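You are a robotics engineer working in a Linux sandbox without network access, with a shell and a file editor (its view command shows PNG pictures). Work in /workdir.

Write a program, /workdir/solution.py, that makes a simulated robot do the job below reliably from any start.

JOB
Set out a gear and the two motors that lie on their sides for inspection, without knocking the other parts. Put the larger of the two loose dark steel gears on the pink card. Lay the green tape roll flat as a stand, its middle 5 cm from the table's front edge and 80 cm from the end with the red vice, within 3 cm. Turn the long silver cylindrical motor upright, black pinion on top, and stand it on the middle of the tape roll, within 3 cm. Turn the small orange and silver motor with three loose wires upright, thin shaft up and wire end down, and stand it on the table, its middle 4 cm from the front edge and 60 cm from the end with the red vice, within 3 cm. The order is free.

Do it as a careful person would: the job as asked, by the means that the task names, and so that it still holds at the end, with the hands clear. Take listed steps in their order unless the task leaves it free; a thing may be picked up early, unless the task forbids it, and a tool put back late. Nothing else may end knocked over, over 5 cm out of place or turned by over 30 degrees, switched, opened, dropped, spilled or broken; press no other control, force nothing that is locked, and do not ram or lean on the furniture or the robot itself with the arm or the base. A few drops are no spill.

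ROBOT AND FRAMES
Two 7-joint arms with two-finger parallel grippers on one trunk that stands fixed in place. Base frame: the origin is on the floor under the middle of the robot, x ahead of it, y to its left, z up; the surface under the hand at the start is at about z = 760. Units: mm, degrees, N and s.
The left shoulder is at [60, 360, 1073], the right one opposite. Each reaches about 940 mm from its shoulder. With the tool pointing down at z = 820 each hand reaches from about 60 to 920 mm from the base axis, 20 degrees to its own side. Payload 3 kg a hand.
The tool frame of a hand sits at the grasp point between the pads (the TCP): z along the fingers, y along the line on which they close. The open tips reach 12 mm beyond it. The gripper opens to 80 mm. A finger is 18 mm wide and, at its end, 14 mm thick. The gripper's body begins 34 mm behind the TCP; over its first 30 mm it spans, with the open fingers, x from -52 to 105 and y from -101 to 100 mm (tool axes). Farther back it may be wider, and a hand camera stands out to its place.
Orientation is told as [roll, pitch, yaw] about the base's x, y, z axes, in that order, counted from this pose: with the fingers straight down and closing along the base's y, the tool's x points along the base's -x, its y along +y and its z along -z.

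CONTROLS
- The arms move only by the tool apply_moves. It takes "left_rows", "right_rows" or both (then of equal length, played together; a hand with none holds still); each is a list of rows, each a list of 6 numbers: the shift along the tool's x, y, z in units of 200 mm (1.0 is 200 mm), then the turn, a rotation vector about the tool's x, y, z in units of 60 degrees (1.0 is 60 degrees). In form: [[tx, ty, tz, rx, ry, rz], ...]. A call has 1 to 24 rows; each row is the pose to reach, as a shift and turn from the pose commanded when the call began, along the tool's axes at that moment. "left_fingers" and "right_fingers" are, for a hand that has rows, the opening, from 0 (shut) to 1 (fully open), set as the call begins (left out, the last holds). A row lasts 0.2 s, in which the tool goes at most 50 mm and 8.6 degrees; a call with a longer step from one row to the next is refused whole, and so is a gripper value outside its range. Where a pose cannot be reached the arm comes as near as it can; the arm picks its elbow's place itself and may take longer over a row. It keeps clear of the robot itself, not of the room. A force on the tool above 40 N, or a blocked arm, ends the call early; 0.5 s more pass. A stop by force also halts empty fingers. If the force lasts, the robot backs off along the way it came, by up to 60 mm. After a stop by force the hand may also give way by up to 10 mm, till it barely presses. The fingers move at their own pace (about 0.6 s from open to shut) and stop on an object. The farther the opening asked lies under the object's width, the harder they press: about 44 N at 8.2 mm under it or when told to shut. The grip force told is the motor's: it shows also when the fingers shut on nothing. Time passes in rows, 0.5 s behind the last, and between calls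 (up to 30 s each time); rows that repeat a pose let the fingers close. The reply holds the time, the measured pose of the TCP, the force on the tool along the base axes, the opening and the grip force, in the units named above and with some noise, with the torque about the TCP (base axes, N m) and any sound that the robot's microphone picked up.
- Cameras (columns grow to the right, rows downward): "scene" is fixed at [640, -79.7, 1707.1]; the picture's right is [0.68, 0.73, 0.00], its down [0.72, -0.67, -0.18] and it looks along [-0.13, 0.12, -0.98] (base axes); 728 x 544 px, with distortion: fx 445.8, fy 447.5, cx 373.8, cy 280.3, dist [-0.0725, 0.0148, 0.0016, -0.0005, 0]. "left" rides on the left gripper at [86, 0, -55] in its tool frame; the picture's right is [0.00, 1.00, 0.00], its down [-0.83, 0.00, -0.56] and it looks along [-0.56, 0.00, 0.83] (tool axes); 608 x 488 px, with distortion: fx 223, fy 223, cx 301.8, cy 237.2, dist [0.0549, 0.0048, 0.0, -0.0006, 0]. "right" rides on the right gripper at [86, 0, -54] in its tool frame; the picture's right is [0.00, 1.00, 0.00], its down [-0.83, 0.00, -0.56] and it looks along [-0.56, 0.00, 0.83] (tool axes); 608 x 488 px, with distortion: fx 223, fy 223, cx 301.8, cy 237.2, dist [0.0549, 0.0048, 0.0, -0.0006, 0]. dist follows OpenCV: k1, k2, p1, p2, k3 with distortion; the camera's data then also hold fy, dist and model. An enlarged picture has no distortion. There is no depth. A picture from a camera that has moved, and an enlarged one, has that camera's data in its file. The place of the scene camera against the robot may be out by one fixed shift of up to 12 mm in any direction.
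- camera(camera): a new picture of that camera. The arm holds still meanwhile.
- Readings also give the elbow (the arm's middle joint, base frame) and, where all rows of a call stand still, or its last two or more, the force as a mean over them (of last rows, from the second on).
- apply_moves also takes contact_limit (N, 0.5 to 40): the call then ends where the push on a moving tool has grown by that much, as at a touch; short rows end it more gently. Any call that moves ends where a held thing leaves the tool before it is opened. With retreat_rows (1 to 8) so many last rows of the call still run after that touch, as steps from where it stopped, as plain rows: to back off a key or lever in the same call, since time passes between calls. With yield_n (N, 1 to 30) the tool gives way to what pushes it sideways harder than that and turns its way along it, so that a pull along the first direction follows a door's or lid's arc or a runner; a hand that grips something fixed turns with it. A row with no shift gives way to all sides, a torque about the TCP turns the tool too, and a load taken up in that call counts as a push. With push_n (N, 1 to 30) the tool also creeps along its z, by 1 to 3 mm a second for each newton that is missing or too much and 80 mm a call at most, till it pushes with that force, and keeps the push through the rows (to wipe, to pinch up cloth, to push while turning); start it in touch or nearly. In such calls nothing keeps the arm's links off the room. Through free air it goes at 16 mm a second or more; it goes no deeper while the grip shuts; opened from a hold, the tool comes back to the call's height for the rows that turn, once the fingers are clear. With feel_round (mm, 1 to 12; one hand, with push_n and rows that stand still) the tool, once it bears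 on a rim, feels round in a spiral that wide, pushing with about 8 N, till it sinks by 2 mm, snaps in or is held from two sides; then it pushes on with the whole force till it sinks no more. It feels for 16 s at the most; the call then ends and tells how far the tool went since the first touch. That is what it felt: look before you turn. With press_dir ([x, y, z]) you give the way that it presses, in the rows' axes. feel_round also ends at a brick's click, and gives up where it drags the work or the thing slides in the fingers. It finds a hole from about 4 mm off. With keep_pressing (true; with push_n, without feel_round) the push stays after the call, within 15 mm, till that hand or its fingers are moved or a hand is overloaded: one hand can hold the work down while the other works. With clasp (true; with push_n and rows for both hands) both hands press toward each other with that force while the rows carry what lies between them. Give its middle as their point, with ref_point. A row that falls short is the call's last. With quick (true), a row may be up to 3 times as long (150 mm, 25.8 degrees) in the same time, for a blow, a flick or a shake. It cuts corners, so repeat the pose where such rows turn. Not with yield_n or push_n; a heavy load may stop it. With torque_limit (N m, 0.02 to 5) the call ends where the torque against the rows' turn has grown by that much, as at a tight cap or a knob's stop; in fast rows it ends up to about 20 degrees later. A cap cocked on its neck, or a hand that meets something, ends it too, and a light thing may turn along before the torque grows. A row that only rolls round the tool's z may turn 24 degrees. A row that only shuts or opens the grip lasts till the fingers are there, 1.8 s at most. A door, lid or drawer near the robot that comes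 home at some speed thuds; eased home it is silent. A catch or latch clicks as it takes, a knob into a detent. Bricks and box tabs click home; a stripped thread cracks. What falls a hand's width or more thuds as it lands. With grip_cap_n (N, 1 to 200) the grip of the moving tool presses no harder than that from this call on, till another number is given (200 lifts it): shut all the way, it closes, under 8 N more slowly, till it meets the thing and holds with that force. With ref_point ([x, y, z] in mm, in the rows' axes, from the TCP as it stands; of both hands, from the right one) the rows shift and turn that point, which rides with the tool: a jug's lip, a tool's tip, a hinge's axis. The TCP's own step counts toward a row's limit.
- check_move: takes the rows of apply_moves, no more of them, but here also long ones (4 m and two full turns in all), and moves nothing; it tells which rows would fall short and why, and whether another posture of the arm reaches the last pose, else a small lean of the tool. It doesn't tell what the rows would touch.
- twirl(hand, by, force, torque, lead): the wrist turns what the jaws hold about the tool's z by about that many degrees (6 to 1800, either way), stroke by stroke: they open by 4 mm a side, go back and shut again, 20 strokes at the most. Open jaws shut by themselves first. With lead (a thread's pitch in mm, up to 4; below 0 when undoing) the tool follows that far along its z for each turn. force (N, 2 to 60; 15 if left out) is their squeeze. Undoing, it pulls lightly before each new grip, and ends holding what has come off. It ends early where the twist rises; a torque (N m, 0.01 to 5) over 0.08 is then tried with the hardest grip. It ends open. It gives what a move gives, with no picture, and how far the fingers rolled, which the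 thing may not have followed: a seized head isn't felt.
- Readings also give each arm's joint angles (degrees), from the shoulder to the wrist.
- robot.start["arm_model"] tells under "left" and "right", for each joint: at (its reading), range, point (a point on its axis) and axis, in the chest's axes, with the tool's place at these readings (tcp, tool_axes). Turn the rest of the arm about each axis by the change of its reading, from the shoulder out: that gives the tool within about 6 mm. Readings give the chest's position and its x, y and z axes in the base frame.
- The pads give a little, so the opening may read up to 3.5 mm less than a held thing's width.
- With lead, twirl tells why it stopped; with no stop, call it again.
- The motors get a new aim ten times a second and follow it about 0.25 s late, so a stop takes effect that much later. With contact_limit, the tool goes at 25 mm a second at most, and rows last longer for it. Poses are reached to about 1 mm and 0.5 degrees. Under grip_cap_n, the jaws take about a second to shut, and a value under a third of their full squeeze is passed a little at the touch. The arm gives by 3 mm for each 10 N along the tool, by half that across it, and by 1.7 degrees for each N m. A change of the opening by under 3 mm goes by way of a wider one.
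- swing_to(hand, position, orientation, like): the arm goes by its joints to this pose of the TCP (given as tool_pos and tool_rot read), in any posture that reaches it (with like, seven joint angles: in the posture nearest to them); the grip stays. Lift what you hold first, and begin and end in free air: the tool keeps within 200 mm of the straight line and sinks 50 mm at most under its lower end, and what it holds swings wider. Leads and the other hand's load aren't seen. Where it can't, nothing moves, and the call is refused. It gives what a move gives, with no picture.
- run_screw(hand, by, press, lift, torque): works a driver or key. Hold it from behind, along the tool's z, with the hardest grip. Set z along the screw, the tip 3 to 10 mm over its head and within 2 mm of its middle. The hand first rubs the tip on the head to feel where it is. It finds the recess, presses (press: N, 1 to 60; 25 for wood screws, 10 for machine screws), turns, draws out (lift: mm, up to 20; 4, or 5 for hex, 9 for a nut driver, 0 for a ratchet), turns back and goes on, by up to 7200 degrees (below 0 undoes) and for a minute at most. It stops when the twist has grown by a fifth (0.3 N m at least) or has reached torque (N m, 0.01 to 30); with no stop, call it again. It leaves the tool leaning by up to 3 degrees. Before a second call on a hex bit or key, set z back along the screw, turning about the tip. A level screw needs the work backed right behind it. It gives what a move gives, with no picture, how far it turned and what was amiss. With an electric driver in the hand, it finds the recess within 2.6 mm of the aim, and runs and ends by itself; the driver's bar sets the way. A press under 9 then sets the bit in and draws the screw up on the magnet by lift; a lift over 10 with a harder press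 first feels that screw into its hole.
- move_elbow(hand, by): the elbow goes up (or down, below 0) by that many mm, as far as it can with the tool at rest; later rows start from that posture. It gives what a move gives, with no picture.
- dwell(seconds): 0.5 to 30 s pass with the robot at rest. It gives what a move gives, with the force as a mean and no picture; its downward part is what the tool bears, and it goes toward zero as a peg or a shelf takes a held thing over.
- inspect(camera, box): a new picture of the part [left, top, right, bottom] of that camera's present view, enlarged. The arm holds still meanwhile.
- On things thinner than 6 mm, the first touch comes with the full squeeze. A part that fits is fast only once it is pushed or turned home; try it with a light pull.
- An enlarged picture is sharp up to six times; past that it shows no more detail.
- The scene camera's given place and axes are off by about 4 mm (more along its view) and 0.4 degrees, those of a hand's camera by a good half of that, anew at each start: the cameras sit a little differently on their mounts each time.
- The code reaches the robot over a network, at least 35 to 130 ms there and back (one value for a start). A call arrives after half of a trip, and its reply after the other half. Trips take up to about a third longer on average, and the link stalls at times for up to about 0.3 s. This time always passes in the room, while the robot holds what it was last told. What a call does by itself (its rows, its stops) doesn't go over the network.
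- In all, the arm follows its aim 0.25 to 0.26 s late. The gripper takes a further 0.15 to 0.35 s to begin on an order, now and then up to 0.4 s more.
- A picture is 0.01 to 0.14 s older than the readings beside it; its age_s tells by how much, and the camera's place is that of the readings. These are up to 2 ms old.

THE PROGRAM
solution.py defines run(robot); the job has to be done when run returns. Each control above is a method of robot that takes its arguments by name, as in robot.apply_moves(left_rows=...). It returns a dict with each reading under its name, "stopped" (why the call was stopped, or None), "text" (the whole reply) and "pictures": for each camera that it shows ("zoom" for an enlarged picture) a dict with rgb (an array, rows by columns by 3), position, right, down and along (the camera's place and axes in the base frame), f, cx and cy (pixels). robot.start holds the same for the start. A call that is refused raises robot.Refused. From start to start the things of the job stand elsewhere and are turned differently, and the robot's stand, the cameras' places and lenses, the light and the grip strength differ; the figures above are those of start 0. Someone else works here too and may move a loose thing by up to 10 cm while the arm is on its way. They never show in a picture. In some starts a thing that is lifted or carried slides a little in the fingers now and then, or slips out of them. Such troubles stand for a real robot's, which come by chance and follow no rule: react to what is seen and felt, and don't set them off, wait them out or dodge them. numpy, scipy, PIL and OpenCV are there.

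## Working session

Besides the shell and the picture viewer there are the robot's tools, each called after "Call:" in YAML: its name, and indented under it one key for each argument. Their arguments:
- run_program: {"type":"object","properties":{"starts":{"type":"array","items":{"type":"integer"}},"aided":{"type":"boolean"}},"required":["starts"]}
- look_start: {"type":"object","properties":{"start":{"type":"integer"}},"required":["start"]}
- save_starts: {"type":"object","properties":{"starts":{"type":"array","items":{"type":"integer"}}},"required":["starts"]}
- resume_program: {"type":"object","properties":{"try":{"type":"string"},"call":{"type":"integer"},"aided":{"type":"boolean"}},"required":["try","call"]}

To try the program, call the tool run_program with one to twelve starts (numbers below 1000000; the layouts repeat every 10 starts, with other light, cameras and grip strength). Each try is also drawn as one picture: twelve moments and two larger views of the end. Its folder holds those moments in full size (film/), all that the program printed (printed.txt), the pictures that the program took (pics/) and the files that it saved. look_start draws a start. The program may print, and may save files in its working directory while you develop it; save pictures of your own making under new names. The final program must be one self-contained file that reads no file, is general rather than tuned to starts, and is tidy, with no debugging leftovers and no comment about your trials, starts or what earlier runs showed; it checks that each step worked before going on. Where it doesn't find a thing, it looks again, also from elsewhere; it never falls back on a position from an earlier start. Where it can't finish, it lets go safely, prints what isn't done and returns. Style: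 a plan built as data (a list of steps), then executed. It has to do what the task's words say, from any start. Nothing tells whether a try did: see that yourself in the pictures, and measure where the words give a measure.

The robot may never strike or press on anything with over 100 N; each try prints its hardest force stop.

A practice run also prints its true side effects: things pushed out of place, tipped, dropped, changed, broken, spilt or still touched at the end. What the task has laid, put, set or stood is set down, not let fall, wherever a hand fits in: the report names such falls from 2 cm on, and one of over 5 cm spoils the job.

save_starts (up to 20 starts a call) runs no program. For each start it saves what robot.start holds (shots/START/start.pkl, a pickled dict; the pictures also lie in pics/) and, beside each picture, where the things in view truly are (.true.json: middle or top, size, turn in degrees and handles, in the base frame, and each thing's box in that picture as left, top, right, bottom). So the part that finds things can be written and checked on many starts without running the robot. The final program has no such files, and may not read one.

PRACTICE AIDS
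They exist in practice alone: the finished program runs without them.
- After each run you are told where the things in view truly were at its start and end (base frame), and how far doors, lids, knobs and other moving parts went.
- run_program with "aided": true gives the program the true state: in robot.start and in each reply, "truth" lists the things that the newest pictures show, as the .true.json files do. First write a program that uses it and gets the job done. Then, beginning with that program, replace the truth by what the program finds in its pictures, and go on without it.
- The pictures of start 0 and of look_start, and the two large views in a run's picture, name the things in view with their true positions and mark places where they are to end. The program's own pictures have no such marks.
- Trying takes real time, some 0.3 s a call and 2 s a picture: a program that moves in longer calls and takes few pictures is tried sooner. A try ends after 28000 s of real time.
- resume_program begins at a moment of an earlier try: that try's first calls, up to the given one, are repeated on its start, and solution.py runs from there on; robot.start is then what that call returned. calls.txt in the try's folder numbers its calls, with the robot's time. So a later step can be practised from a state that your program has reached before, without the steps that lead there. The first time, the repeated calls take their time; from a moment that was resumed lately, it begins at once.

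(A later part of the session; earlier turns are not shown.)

```bash
cd /workdir; sed -n 520,1031p prog.py
```

```text
        shares = np.arange(1, count + 1) / count
        orders = self.rows([self.aim + way * t for t in (shares if limit else shares ** 2 * (3 - 2 * shares))])
        if limit:
            orders['contact_limit'] = limit
        if opening is not None:
            orders[self.name + '_fingers'] = opening / WIDE_OPEN
        reply = self.robot.apply_moves(**orders)
        self.note(reply)
        if reply['stopped'] and "row's line" in reply['stopped']:
            self.aim = self.aim + way * np.clip((self.pose - self.aim)[:3] @ way[:3] / (way[:3] @ way[:3] + 1e-9), 0, 1)
            return True
        miss = max(np.linalg.norm((self.pose - hand)[:3]), np.linalg.norm(wrap(self.pose - hand)[3:]))
        self.aim = self.pose if reply['stopped'] or miss > 3.5 or 'out of reach' in reply['text'] else hand
        if reply['stopped'] or miss > 8:
            raise Trouble(reply['stopped'] or f'the {self.name} hand fell short')
        return False

    def fingers(self, opening):
        self.shut = opening == 0
        reply = self.robot.apply_moves(**{self.name + '_rows': [[0] * 6] * 4, self.name + '_fingers': opening / WIDE_OPEN})
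        self.note(reply)
        if reply['stopped']:
            self.aim = self.pose

    def way_over(self, hand):
        """The poses by which the empty hand gets somewhere above all that stands on the table."""
        level = np.clip(max(self.aim[2], hand[2]), OVER_PARTS, OVER_VICE)
        return [at_height(self.aim, max(self.aim[2], level)), at_height(hand, max(hand[2], level)), hand]

    def travel(self, hand, opening=WIDE_OPEN):
        for stop in self.way_over(hand):
            if np.abs(stop - self.aim).max() > 2:
                self.move(stop, opening=opening)

    def park(self):
        if np.abs(self.aim - self.rest).max() > 10:
            self.travel(self.rest)
            if max(abs(self.joints[2]), abs(self.joints[4])) > 30:
                self.note(self.robot.swing_to(hand=self.name, position=backed(self.rest, PAD_BEYOND_TCP)[:3].tolist(),
                                              orientation=self.rest[3:].tolist(), like=self.easy_posture))

    def lower(self, z):
        return self.move(at_height(self.aim, max(z, TABLE + 10.5)), pace=1.2, limit=2)

    def let_go(self):
        self.fingers(min(self.gap + 22, WIDE_OPEN))
        self.move(backed(self.aim, 45), pace=12)


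# ---------------------------------------------------------------- planning one transfer

def hand_points(opening):
    """Points on the side of a hand that faces the table, in tool axes: fingers, body, camera and wrist."""
    fingers = [(x, side * (opening / 2 + y), z) for side in (1, -1) for x in (-8, 8) for y, z in ((1, 6), (14, 6), (26, -26))]
    body = [(x, y, -37) for x in (-20, 20) for y in range(-100, 101, 20)]
    others = [(x, y, z) for x, z in ((-51, -47), (95, -51), (108, -70), (-43, -100)) for y in (-16, 0, 16)]
    return np.array(fingers + body + others)


@dataclass
class Grip:
    cost: float
    arm: Arm
    hand: np.ndarray
    width: float

    @property
    def opening(self):
        return min(self.width + 17, WIDE_OPEN)

    @property
    def ready(self):
        return backed(self.hand, 45)

    @property
    def above(self):
        return at_height(self.ready, max(self.ready[2] + 5, TABLE + 105))


def lean_in(hand, pose):
    """The elevation of a thing's axis about the line on which the fingers close; None if they hold its ends."""
    ahead = pose.axis @ direction(hand[5])
    return np.degrees(np.arctan2(pose.axis[2], ahead)) if np.hypot(ahead, pose.axis[2]) > 0.7 else None


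def placing(hand, pose, centre, yaw, upright):
    """The pose of the hand that brings what it holds to this centre, upright or else level."""
    lean = lean_in(hand, pose) or 0.0
    turned = hand_pose(hand[:3], hand[4] + lean - (90 if upright else 180 * round(lean / 180)), yaw)
    return np.r_[turned[:3] + centre - carried(pose, hand, turned).centre, turned[3:]]


class Planner:
    """Rates grips, places and ways for one thing by how close they come to everything else."""

    def __init__(self, arms, table, views, shape, pose):
        self.arms, self.table, self.shape, self.pose = arms, table, shape, pose
        self.cells = grid((200, -720), (1100, 720), CELL, 10)
        taken = clutter(views, self.cells) * np.uint8(table.depth(self.cells) > 5)
        along = np.clip((self.cells - pose.centre) @ pose.axis, *shape.ends)
        own = apart(self.cells, pose.centre + along[..., None] * pose.axis) < shape.radius + 14
        _, patches, stats, _ = cv2.connectedComponentsWithStats(taken | own)
        patch = patches[self.index(pose.centre)]
        if stats[patch, cv2.CC_STAT_AREA] < 1.25 * own.sum():
            own = patches == patch
        self.rooms = CELL * cv2.distanceTransform(np.uint8(own | (taken == 0)), cv2.DIST_L2, 5)

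    def index(self, points):
        steps = np.rint((points - self.cells[0, 0])[..., :2] / CELL).astype(int)
        return tuple(np.moveaxis(np.clip(steps, 0, np.array(self.cells.shape[:2]) - 1), -1, 0))

    def room(self, points):
        return self.rooms[self.index(points)]

    def risk(self, points):
        """Grows as points come low and near to other things, whose heights are not known."""
        return 5 * (np.exp(-self.room(points) / 10) * np.clip(1 - (points[..., 2] - TABLE) / 90, 0, 1)).sum(-1)

    def effort(self, arm, hand, opening):
        points = hand[:3] + hand_points(opening) @ frame_of(hand).T
        if np.any((points[:, 2] < TABLE + 2) & (self.table.depth(points) > -15)):
            return np.inf
        return arm.strain(hand) + self.risk(points)

    def grips(self, pose, upright):
        """Ways to take the thing, the best first: for standing it up, or else for moving it as it lies."""
        shape, point = self.shape, pose.centre.copy()
        point[2] = max(point[2], TABLE + (12 if pose.standing else 17))
        if pose.standing:
            point += max(shape.ends[1] - 28, 0) * pose.axis
            ways = [(pitch, yaw, 2 * shape.radius) for pitch in (0, -12, -22) for yaw in range(-120, 121, 15)]
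        elif upright:
            ways = [(45, pose.azimuth, 2 * shape.radius)]
        else:
            widths = {0: 2 * shape.radius, 180: 2 * shape.radius}
            if np.ptp(shape.ends) < 55:
                widths.update({90: np.ptp(shape.ends), -90: np.ptp(shape.ends)})
            ways = [(pitch, pose.azimuth + turn, width) for pitch in (-12, -18, -24, -28, -32) for turn, width in widths.items()]
        grips = [Grip(0.0, arm, hand_pose(point, pitch, yaw), width) for arm in self.arms for pitch, yaw, width in ways]
        for grip in grips:
            grip.cost = self.effort(grip.arm, grip.hand, grip.opening) + (min(grip.hand[4], 0) / 20) ** 2
        return sorted((grip for grip in grips if np.isfinite(grip.cost)), key=lambda grip: grip.cost)

    def option(self, grip, centre, yaw, upright, extra=0.0):
        place = placing(grip.hand, self.pose, centre, yaw, upright)
        turning = ((place[5] - grip.hand[5]) / 120) ** 2
        return grip.cost + self.effort(grip.arm, place, grip.opening) + turning + extra, grip, place

    def standing_options(self, centre):
        """(cost, grip, placing pose) for each way to set the thing upright at this centre."""
        grips = [grip for grip in self.grips(self.pose, True) if self.pose.standing or grip.cost < CRAMPED]
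        return [self.option(grip, centre, yaw, True) for grip in grips[:24] for yaw in range(-120, 121, 10)]

    def staging_options(self, reserved, towards):
        """The same for moving it into the open, where a motor is to lie so that it can be stood up and not roll off."""
        height = self.shape.rests[min(self.pose.standing, len(self.shape.rests) - 1)][0]
        spots = grid((200, -450), (1000, 450), 20.0, height).reshape(-1, 3)
        room = np.min([self.room(spots)] + [apart(spots, place) - 45 for place in reserved], 0)
        costs = (np.exp((100 - room) / 12) + ((self.table.depth(spots) - 150) / 40) ** 4
                 + (apart(spots, self.pose.centre) + apart(spots, towards)) / 200)
        grips, options = self.grips(self.pose, self.pose.standing)[:10], []
        for _ in range(12):
            spot, cost = spots[costs.argmin()], costs.min()
            costs[apart(spots, spot) < 35] = np.inf
            if self.pose.standing:
                options += [self.option(grip, spot, grip.hand[5], True, cost) for grip in grips]
                continue
            for azimuth in range(-60, 61, 15):
                onward = self.grips(Pose(spot, direction(azimuth)), True)
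                if onward:
                    extra = cost + onward[0].cost + (azimuth / 35) ** 2
                    options += [self.option(grip, spot, grip.hand[5] + azimuth - self.pose.azimuth, False, extra)
                                for grip in grips]
        return options

    def way(self, grip, place):
        """The poses along which to carry the thing, low and clear of other things and of the table's edge."""
        tipping = abs(place[4] - grip.hand[4]) > 30
        first = at_height(grip.hand, max(grip.hand[2] + LIFT, TABLE + 42 * tipping))
        last = at_height(place, max(place[2] + LIFT, first[2]))
        level = Rotation.align_vectors([self.pose.axis], [UP])[0]
        load = self.pose.centre + level.apply(np.vstack([ring(self.shape.radius, end, 8) for end in self.shape.ends]))
        points = np.vstack([hand_points(grip.width), (load - grip.hand[:3]) @ frame_of(grip.hand)])
        stops = grid(np.minimum(first, last) - 140, np.maximum(first, last) + 140, 25.0, last[2] - TABLE).reshape(-1, 3)
        ways = []
        for share in (0, 0.5, 1):
            turn = first[3:] + share * (last - first)[3:]
            costs = np.array([grip.arm.strain(np.r_[stop, turn]) for stop in stops]) / 5
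            for end in (first, last):
                length = apart(stops, end) + np.linalg.norm(turn - end[3:])
                for t in np.linspace(0.05, 0.95, 10):
                    middles = end[:3] + t * (stops - end[:3])
                    risk = self.risk(middles[:, None] + points @ frame_of(end + t * np.r_[0, 0, 0, turn - end[3:]]).T)
                    costs += (0.5 + risk + np.exp((90 - self.table.depth(middles)) / 25)) * length / 1000
            ways.append((costs.min(), np.r_[stops[costs.argmin()], turn]))
        return [first, min(ways, key=lambda way: way[0])[1], last]


# ---------------------------------------------------------------- doing the job

class Job:
    def __init__(self, robot):
        self.robot = robot
        self.arms = [Arm(robot, 'left', 1), Arm(robot, 'right', -1)]
        self.scene = Camera(robot, 'scene')
        self.busy_arm = self.table = self.card = self.overview = None
        self.known = {}
        self.transfers = 0

    # Looking

    def use(self, arm):
        """Lets one arm have the space over the table."""
        for other in self.arms:
            if other is not arm:
                other.park()
        self.busy_arm = arm
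        return arm

    def lookouts(self, x):
        """Takes each hand in turn along the table, high up with its camera looking down."""
        for arm in self.arms:
            for y in (150, 320, 480):
                self.use(arm).travel(hand_pose((x, y * arm.side, 1080), 25, 0))
                yield arm, np.array([x, y * arm.side, TABLE])

    def survey(self):
        """Finds the table's edges, and how each camera is placed and tinted."""
        views, best = {camera: [] for camera in [self.scene] + [arm.camera for arm in self.arms]}, {}
        for x in (600, 520, 680):
            for arm, below in self.lookouts(x):
                if best.get(arm, 0) < 0.6:
                    error, score = camera_error(arm.camera.zoom(arm.pose[:3], 55), *arm.camera.mount())
                    if score > best.get(arm, 0.3):
                        best[arm], arm.camera.error = score, arm.camera.error + error
                views[arm.camera].append(arm.camera.wide(below))
            self.table = find_table(sum(views.values(), []))
            if self.table:
                break
        else:
            raise Missing('the edges of the table were not found')
        self.use(None)
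        views[self.scene].append(self.scene.wide(self.table.ahead(200)))
        top = grid(self.table.ahead(30, -450), self.table.ahead(180, 450), 5.0)
        for camera, own in views.items():
            camera.tint = np.nanmedian([view.read(view.tone, top, (np.nan,) * 3) + view.tint for view in own], (0, 1, 2))
        guess = find_card(self.overlook(), *self.table.area)
        if guess is not None:
            self.card = guess
            self.scene.error = np.clip(self.find_card() - guess, -25, 25)
            self.overview = None

    def overlook(self):
        """The scene camera's views of the table, taken anew after anything may have moved."""
        if self.overview is None:
            self.use(None)
            self.overview = [self.scene.zoom(self.table.ahead(210, y), 280) for y in (-330, 0, 330)]
        return self.overview

    def searches(self):
        """Cameras with their views of the table: the scene camera, then the hands from place after place."""
        yield self.scene, self.overlook()
        for x in (560, 680):
            for arm, below in self.lookouts(x):
                yield arm.camera, [arm.camera.zoom(below, 230)]

    def close_views(self, point, radius, offsets=((70, 0), (0, 55), (0, -55))):
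        arm = self.use(min(self.arms, key=lambda arm: apart(point, arm.shoulder) - 150 * (arm is self.busy_arm)))
        yaw = bearing(point - arm.shoulder)
        over = np.r_[point[:2], OVER_VICE if apart(point, self.table.vice) < 330 else OVER_PARTS]
        views = []
        for back, aside in offsets:
            hands = [hand_pose(over - (back + less) * direction(yaw) + aside * direction(yaw + 90), 5 - 0.4 * less, yaw)
                     for less in range(0, 125, 5)]
            arm.travel(next((hand for hand in hands if arm.stretch(hand) < FULL_STRETCH - 25), hands[-1]))
            views.append(arm.camera.zoom(point, radius))
        return views

    def find_card(self):
        guesses = (find_card(views, *self.table.area) for _, views in self.searches())
        for guess in chain([self.card], guesses):
            for _ in range(3):
                if guess is None:
                    break
                self.card = find_card(self.close_views(guess, 120, [(50, 0)]), guess - 160, guess + 160)
                if self.card is not None and apart(self.card, guess) < 30:
                    return self.card
                guess, self.overview = self.card, None
        raise Missing('the pink card was not found')

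    def guesses(self, thing):
        """Places where the thing may be: where it was last, then what looks like it from afar."""
        shape = SHAPES[thing]
        if thing in self.known:
            yield self.known[thing].centre
            self.overview = None
        for camera, views in self.searches():
            spots = []
            for pose in sorted(sum((locate(shape, [view], *self.table.area, 400) for view in views), []), key=by_score):
                if len(spots) < 4 and pose.score > 0.25 and all(apart(pose.centre, spot) > 40 for spot in spots):
                    spots.append(pose.centre)
            poses = [locate(shape, [camera.zoom(spot, 80)], spot - 40, spot + 40)[0] for spot in spots]
            yield from (pose.centre for pose in sorted(poses, key=by_score) if pose.score > LIKELY)

    def find(self, thing):
        for guess in self.guesses(thing):
            pose = measure(SHAPES[thing], self.close_views(guess, 75), guess)
            if pose.score > 0.3 and apart(pose.centre, guess) > 25:
                pose = measure(SHAPES[thing], self.close_views(pose.centre, 75), pose.centre)
                self.overview = None
            if pose.score > SURE:
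                self.known[thing] = pose
                return pose
        raise Missing(f'the {SHAPES[thing].name} was not found')

    # Handling

    def planner(self, thing):
        return Planner(self.arms, self.table, self.overlook(), SHAPES[thing], self.known[thing])

    def pick_up(self, shape, pose, grip):
        arm = grip.arm
        arm.travel(grip.above, grip.opening)
        if arm.move(grip.ready, pace=5, limit=3):
            raise Trouble('something is in the way of the hand')
        seen = fit(shape, [arm.camera.zoom(pose.centre, 60)], pose.centre[None], pose.axis[None], UP)[0]
        if seen.score < 0.4 or apart(seen.centre, pose.centre) > 5:
            raise Trouble(f'the {shape.name} is no longer where it was')
        if arm.move(backed(grip.hand, 5), pace=4, limit=3):
            raise Trouble('something is in the way of the fingers')
        arm.move(grip.hand, pace=1, limit=2)
        arm.fingers(0)
        if abs(arm.gap - grip.width) > 3:
            raise Trouble(f'the fingers did not get hold of the {shape.name}')

    @staticmethod
    def carry(arm, hands):
        """Carries in short legs, and feels after each whether the grip is as it was."""
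        width = arm.gap
        for hand in hands:
            way = hand - arm.aim
            legs = int(max(np.linalg.norm(way[:3]) / 90, np.linalg.norm(way[3:]) / 35)) + 1
            for left in reversed(range(legs)):
                arm.move(hand - way * left / legs, pace=20)
                if abs(arm.gap - width) > 1.3:
                    raise Trouble('the load slipped in the fingers')

    @staticmethod
    def in_hand(shape, view, arm, expected):
        """The pose of a held thing, which may have slid and turned between the pads."""
        frame, slides = frame_of(arm.pose), range(-18, 19, 3)
        centres = [expected.centre + frame @ (x, 0, z) for x in slides for z in slides]
        axes = [expected.axis + turn * np.cross(frame[:, 1], expected.axis) for turn in (-0.4, -0.2, 0, 0.2, 0.4)]
        return fit(shape, [view], np.repeat(centres, len(axes), 0), unit(np.tile(axes, (len(centres), 1))), frame[:, 1])[0]

    def stand_on_table(self, shape, arm, expected, centre):
        seen = self.in_hand(shape, arm.camera.zoom(arm.pose[:3], 50), arm, expected)
        moved = np.linalg.norm(seen.centre - expected.centre) > 4 or seen.elevation < 80
        place = placing(arm.pose, seen if moved and seen.score > SURE else expected, centre, arm.aim[5], True)
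        if moved:
            self.carry(arm, [at_height(place, max(arm.aim[2], place[2] + 5))])
        arm.lower(place[2] - 8)

    def seat_on_tape(self, shape, arm, expected, centre):
        """Lowers a motor's terminals into the roll's hole while the other hand watches. False if the roll is gone."""
        watcher, start = self.arms[arm is self.arms[0]], arm.pose
        aside = direction(arm.aim[5] + 90 * watcher.side)
        watcher.travel(hand_pose(np.r_[(centre + 250 * aside)[:2], OVER_PARTS], -22, bearing(-aside)))
        for attempt in range(4):
            view = watcher.camera.zoom(centre, 75)
            roll = locate(SHAPES['tape'], [view], centre - 30, centre + 30)[0]
            if roll.score < SURE or apart(roll.centre, centre) > 12:
                return False
            shift = (roll.centre - centre) * [1, 1, 0]
            if abs(shift @ aside) < 5 and attempt % 2 == 0:
                shift -= (shift @ aside) * aside
            held = carried(expected, start, arm.pose)
            seen = self.in_hand(shape, view, arm, held)
            place = placing(arm.pose, seen if seen.score > LIKELY else held, centre + shift, arm.aim[5], True)
            self.carry(arm, [at_height(place, place[2] + 9)])
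            arm.lower(place[2] - 6)
            if arm.pose[2] < place[2] + 2.5 or attempt == 3:
                return True
            self.carry(arm, [at_height(arm.aim, arm.aim[2] + 8)])

    def transfer(self, thing, planner, options, on_tape=False):
        """Moves the thing in the best of these ways that the arm can follow. False if there is none."""
        shape, pose = SHAPES[thing], self.known[thing]
        options = sorted((option for option in options if np.isfinite(option[0])), key=lambda option: option[0])
        for _ in range(12):
            if not options:
                return False
            _, grip, place = options[0]
            arm, way = self.use(grip.arm), planner.way(grip, place)
            if arm.can_follow([grip.above, grip.ready, grip.hand, *way, place, backed(place, 45)]):
                break
            options = [option for option in options if option[1].arm is not arm or np.abs(option[2] - place).max() > 8]
        else:
            return False
        self.transfers += 1
        self.overview = None
        self.pick_up(shape, pose, grip)
        taken, goal = arm.pose, carried(pose, grip.hand, place)
        try:
            self.carry(arm, way)
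        finally:
            self.known[thing] = carried(pose, taken, arm.pose)
        if on_tape:
            if not self.seat_on_tape(shape, arm, self.known[thing], goal.centre):
                self.carry(self.use(arm), way[::-1])
                arm.lower(grip.hand[2] - 6)
                goal = pose
        elif goal.standing and not pose.standing:
            self.stand_on_table(shape, arm, self.known[thing], goal.centre)
        else:
            arm.lower(place[2] - 6)
        self.known[thing] = goal
        arm.let_go()
        return True

    def stage(self, thing, towards):
        """Moves the thing into the open, clear of the places where things are to end."""
        reserved = [self.table.spot(*step.place) for step in PLAN if isinstance(step.place, tuple)]
        reserved += [] if self.card is None else [self.card]
        planner = self.planner(thing)
        if not self.transfer(thing, planner, planner.staging_options(reserved, towards)):
            raise Missing(f'no way was found to reach the {SHAPES[thing].name}')

    def withdraw(self):
        """After a mishap: sets down whatever is still held and takes the hands up."""
        self.overview = None
        for arm in self.arms:
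            with suppress(Trouble, self.robot.Refused):
                if arm.shut and arm.gap > 1:
                    arm.lower(TABLE)
            with suppress(Trouble, self.robot.Refused):
                if arm.shut:
                    arm.let_go()
                elif arm.aim[2] < TABLE + 100:
                    arm.move(backed(arm.aim, 45), pace=12)
            with suppress(Trouble, self.robot.Refused):
                arm.travel(at_height(arm.aim, max(arm.aim[2], OVER_PARTS)))

    # Following the plan

    def goal(self, step):
        """Where the middle of the step's thing belongs."""
        if step.place == 'card':
            ground = self.find_card()
        elif step.place == 'tape':
            ground = self.known['tape'].centre + SHAPES['tape'].ends[1] * UP
        else:
            ground = self.table.spot(*step.place) + OFF_THE_EDGE * self.table.inward
        return ground - SHAPES[step.thing].ends[0] * UP

    def advance(self, step):
        """Tells whether the step is seen to be done; if it is not, makes one transfer towards it."""
        if step.place == 'tape' and not self.advance(next(other for other in PLAN if other.thing == 'tape')):
            return False
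        pose = self.find(step.thing)
        if step.place == 'open':
            if pose.standing or self.planner(step.thing).room(pose.centre) > step.margin:
                return True
            self.stage(step.thing, self.known.get('tape', pose).centre)
            return False
        goal = self.goal(step)
        if apart(pose.centre, goal) < step.margin and abs(pose.centre[2] - goal[2]) < 3.5 and pose.elevation > 82:
            return True
        for thing, other in self.known.items():
            on_top = apart(other.centre, pose.centre) < 45 and other.centre[2] > pose.centre[2] + 12
            if thing not in (step.thing, step.place) and (on_top or apart(other.centre, goal) < 75):
                self.stage(thing, self.find(thing).centre)
                return False
        planner = self.planner(step.thing)
        if not self.transfer(step.thing, planner, planner.standing_options(goal), step.place == 'tape'):
            self.stage(step.thing, goal)
        return False

    def accomplish(self, step):
        for _ in range(TRIES):
            try:
                if self.advance(step):
                    return True
            except (Trouble, self.robot.Refused) as trouble:
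                print(f'{step.text}: {trouble}')
                self.withdraw()
                if isinstance(trouble, Missing):
                    break
        return False

    def execute(self, plan):
        """Goes through the plan until a whole round finds nothing to move. Returns the steps that are not done."""
        self.survey()
        for _ in range(ROUNDS):
            before = self.transfers
            undone = [step for step in plan if not self.accomplish(step)]
            if self.transfers == before:
                break
        return undone


def run(robot):
    job, undone = Job(robot), PLAN
    try:
        undone = job.execute(PLAN)
    except (Trouble, robot.Refused) as trouble:
        print(f'Stopped: {trouble}')
        job.withdraw()
    for arm in job.arms:
        with suppress(Trouble, robot.Refused):
            arm.park()
    print('\n'.join(f'Not done: {step.text}' for step in undone) or 'All steps are done.')
```

```bash
cd /workdir; grep -v "^ *[0-9.]* #[0-9]*   " runs/010_start25/log.txt | cut -c1-230; cat runs/010_start25/printed.txt
```

```text
   4.2 #4 CAL [-0.9  0.4 -0.2] 0.57
   6.3 #7 CAL [-0.2  0.2 -0.2] 0.66
  11.2 #12 CAL [-0.7 -1.3 -0.4] 0.60
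  13.4 #15 CAL [ 0.4 -0.2 -0.2] 0.61
  15.5 #18 TABLE (array([400., 679., 760.]), -0.0)
  15.5 #22 CARD [687.6 102.3 760. ]
  22.1 #25 CARD [681.4  99.3 760. ]
  36.1 #41 MEASURE large gear [458.3 146.8 764. ] az -2 el 90 s 0.67 from [456.9 146.6 764. ]
  38.7 #43 CARD [681.   99.8 760. ]
  38.7 #43 WAY left cost 0.2 w 51 grip [458. 147. 772.   0.   0. -30.] via [618.  85. 784.   0.   0. -30.] place [681. 100. 772.   0.   0. -60.] room 261
  44.9 #48 PRE [460.8 151.2 764. ] az -2 el 90 s 0.24 [2.5 4.4 0. ]
  44.9 #48 TROUBLE advance the large gear is no longer where it was STEP gear card -> None
  51.8 #56 MEASURE large gear [425.7 108.6 764. ] az -1 el 90 s 0.30 from [458.3 146.8 764. ]
  67.2 #72 MEASURE large gear [434.4  85.4 764. ] az -1 el 90 s 0.64 from [433.6  84.7 764. ]
  70.3 #74 CARD [681.3  99.7 760. ]
  70.3 #74 WAY left cost 0.1 w 51 grip [434.  85. 772.   0.   0. -45.] via [619.  70. 784.   0.   0. -45.] place [681. 100. 772.   0.   0. -60.] room 297
  76.6 #79 PRE [434.2  85.4 764. ] az -4 el 90 s 0.62 [-0.2 -0.   0. ]
  92.8 #88 LOWER True to 766.0 at [681.2 100.1 772.4   0.2  -0.1 -59.7] gap 50.3
  96.1 #90 STEP gear card -> False
 102.1 #97 MEASURE large gear [681.9  99.5 764. ] az -1 el 90 s 0.57 from [681.3  99.7 764. ]
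 104.1 #99 CARD [681.   99.5 760. ]
 104.1 #99 STEP gear card -> True
 117.5 #112 MEASURE tape roll [ 438.  -253.8  769.5] az 4 el 90 s 0.77 from [ 437.9 -256.2  769.5]
 122.4 #114 WAY left cost 0.0 w 62 grip [ 438. -254.  772.    0.    0.  -60.] via [ 548. -194.  784.    0.    0.  -60.] place [ 458. -121.  772.    0.    0.  -50.] room 274
 132.9 #120 PRE [ 437.6 -253.4  769.5] az 10 el 90 s 0.78 [-0.4  0.4  0. ]
 148.1 #129 LOWER True to 766.0 at [ 457.2 -121.   772.2    0.     0.2  -49.9] gap 60.6
 151.2 #131 STEP tape (50, 800) -> False
 164.9 #140 MEASURE tape roll [ 456.9 -121.4  769.5] az -4 el 90 s 0.79 from [ 458.  -121.   769.5]
 164.9 #140 STEP tape (50, 800) -> True
 182.4 #156 MEASURE long motor [723.2 -81.5 778.5] az 1 el 0 s 0.57 from [725.2 -81.9 778.5]
 182.4 #156 WAY right cost 8.4 w 37 grip [723. -81. 778.   0. -18.   1.] via [695. -90. 790.   0. -18.   1.] place [ 560. -250.  778.    0.  -18.    0.] room 57
 190.3 #161 PRE [722.1 -81.1 778.5] az 2 el 0 s 0.59 [-1.1  0.3  0. ]
 205.6 #170 LOWER True to 772.5 at [ 561.5 -249.9  780.     0.4  -17.9   -0.1] gap 36.8
 208.7 #172 STEP long open -> False
 214.5 #179 MEASURE long motor [ 561.5 -250.4  778.5] az 0 el 0 s 0.54 from [ 560.  -250.   778.5]
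 219.7 #184 STEP long open -> True
 231.7 #193 MEASURE small motor [756.2  -0.5 774.5] az 88 el 0 s 0.54 from [756.   -0.5 774.5]
 239.0 #195 WAY left cost 2.7 w 48 grip [756.  -1. 777.   0. -18.  -2.] via [625. -66. 789.   0. -18.  -2.] place [540. 210. 777.   0. -18. -75.] room 42
 247.3 #200 PRE [755.8   0.2 774.5] az 90 el 0 s 0.61 [-0.4  0.8  0. ]
 265.7 #211 LOWER True to 771.0 at [539.9 211.1 775.8   0.1 -17.8 -74.8] gap 47.9
 268.9 #213 STEP small (40, 600) -> False
 275.9 #220 MEASURE small motor [537.7 209.6 774.5] az 15 el 0 s 0.53 from [540.  210.  774.5]
 287.2 #226 WAY left cost 0.2 w 28 grip [538. 210. 777.   0.  45.  15.] via [556. 113. 802.   0. -45.  20.] place [446.  78. 781.   0. -45.  20.] room 159
 295.1 #231 PRE [537.9 210.6 774.5] az 16 el 0 s 0.64 [0.2 1.  0. ]
 310.4 #241 INHAND [446.6  79.2 801.1] az 20 el 86 s 0.57 expected [447.8  79.6 802. ] az 31 el 90 s 0.00
 315.9 #243 LOWER True to 773.0 at [445.9  78.2 782.8   0.  -44.8  20.1] gap 27.1
 319.0 #245 STEP small (40, 600) -> False
 326.7 #252 MEASURE small motor [448.7  77.  781. ] az 9 el 90 s 0.53 from [448.  79. 781.]
 326.7 #252 STEP small (40, 600) -> True
 345.2 #262 MEASURE tape roll [ 457.1 -121.3  769.5] az -2 el 90 s 0.79 from [ 456.9 -121.4  769.5]
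 345.2 #262 STEP tape (50, 800) -> True
 350.1 #268 MEASURE long motor [ 562.  -250.4  778.5] az 0 el 0 s 0.55 from [ 561.5 -250.4  778.5]
 355.2 #273 WAY right cost 0.1 w 37 grip [ 562. -250.  778.    0.   45.    0.] via [ 492. -165.  817.    0.  -45.  -30.] place [ 457. -121.  805.    0.  -45.  -30.] room 133
 362.6 #278 PRE [ 562.1 -250.1  778.5] az -0 el 0 s 0.67 [0.1 0.3 0. ]
 383.0 #289 INHAND [ 456.6 -121.2  816.6] az -135 el 89 s 0.51 expected [ 457.2 -121.5  815. ] az -90 el 89 s 0.00
 386.8 #291 LOWER True to 798.0 at [ 457.9 -123.4  805.9    0.3  -45.2  -30.2] gap 37.0
 389.9 #293 STEP long tape -> False
 403.9 #302 MEASURE tape roll [ 457.  -121.6  769.5] az -9 el 90 s 0.54 from [ 457.1 -121.3  769.5]
 403.9 #302 STEP tape (50, 800) -> True
 408.7 #308 MEASURE long motor [ 457.6 -123.3  805. ] az 6 el 90 s 0.58 from [ 457.1 -121.3  804.6]
 408.7 #308 STEP long tape -> True
 415.8 #314 MEASURE large gear [681.8  99.5 764. ] az 7 el 90 s 0.59 from [681.9  99.5 764. ]
 417.6 #316 CARD [681.   99.2 760. ]
 417.6 #316 STEP gear card -> True
 423.4 #322 MEASURE tape roll [ 457.  -121.4  769.5] az -6 el 90 s 0.52 from [ 457.  -121.6  769.5]
 423.4 #322 STEP tape (50, 800) -> True
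 428.2 #328 MEASURE long motor [ 458.  -123.2  805. ] az 10 el 90 s 0.63 from [ 457.6 -123.3  805. ]
 428.2 #328 STEP long open -> True
 434.7 #334 MEASURE small motor [448.5  77.6 781. ] az 8 el 90 s 0.55 from [448.7  77.  781. ]
 434.7 #334 STEP small (40, 600) -> True
 441.5 #340 MEASURE tape roll [ 457.  -121.5  769.5] az -14 el 90 s 0.55 from [ 457.  -121.4  769.5]
 441.5 #340 STEP tape (50, 800) -> True
 446.3 #346 MEASURE long motor [ 457.8 -123.1  805. ] az 18 el 90 s 0.61 from [ 458.  -123.2  805. ]
 446.3 #346 STEP long tape -> True
 456.4 #349 END cpu 56
put the large gear on the pink card: the large gear is no longer where it was
All steps are done.
```

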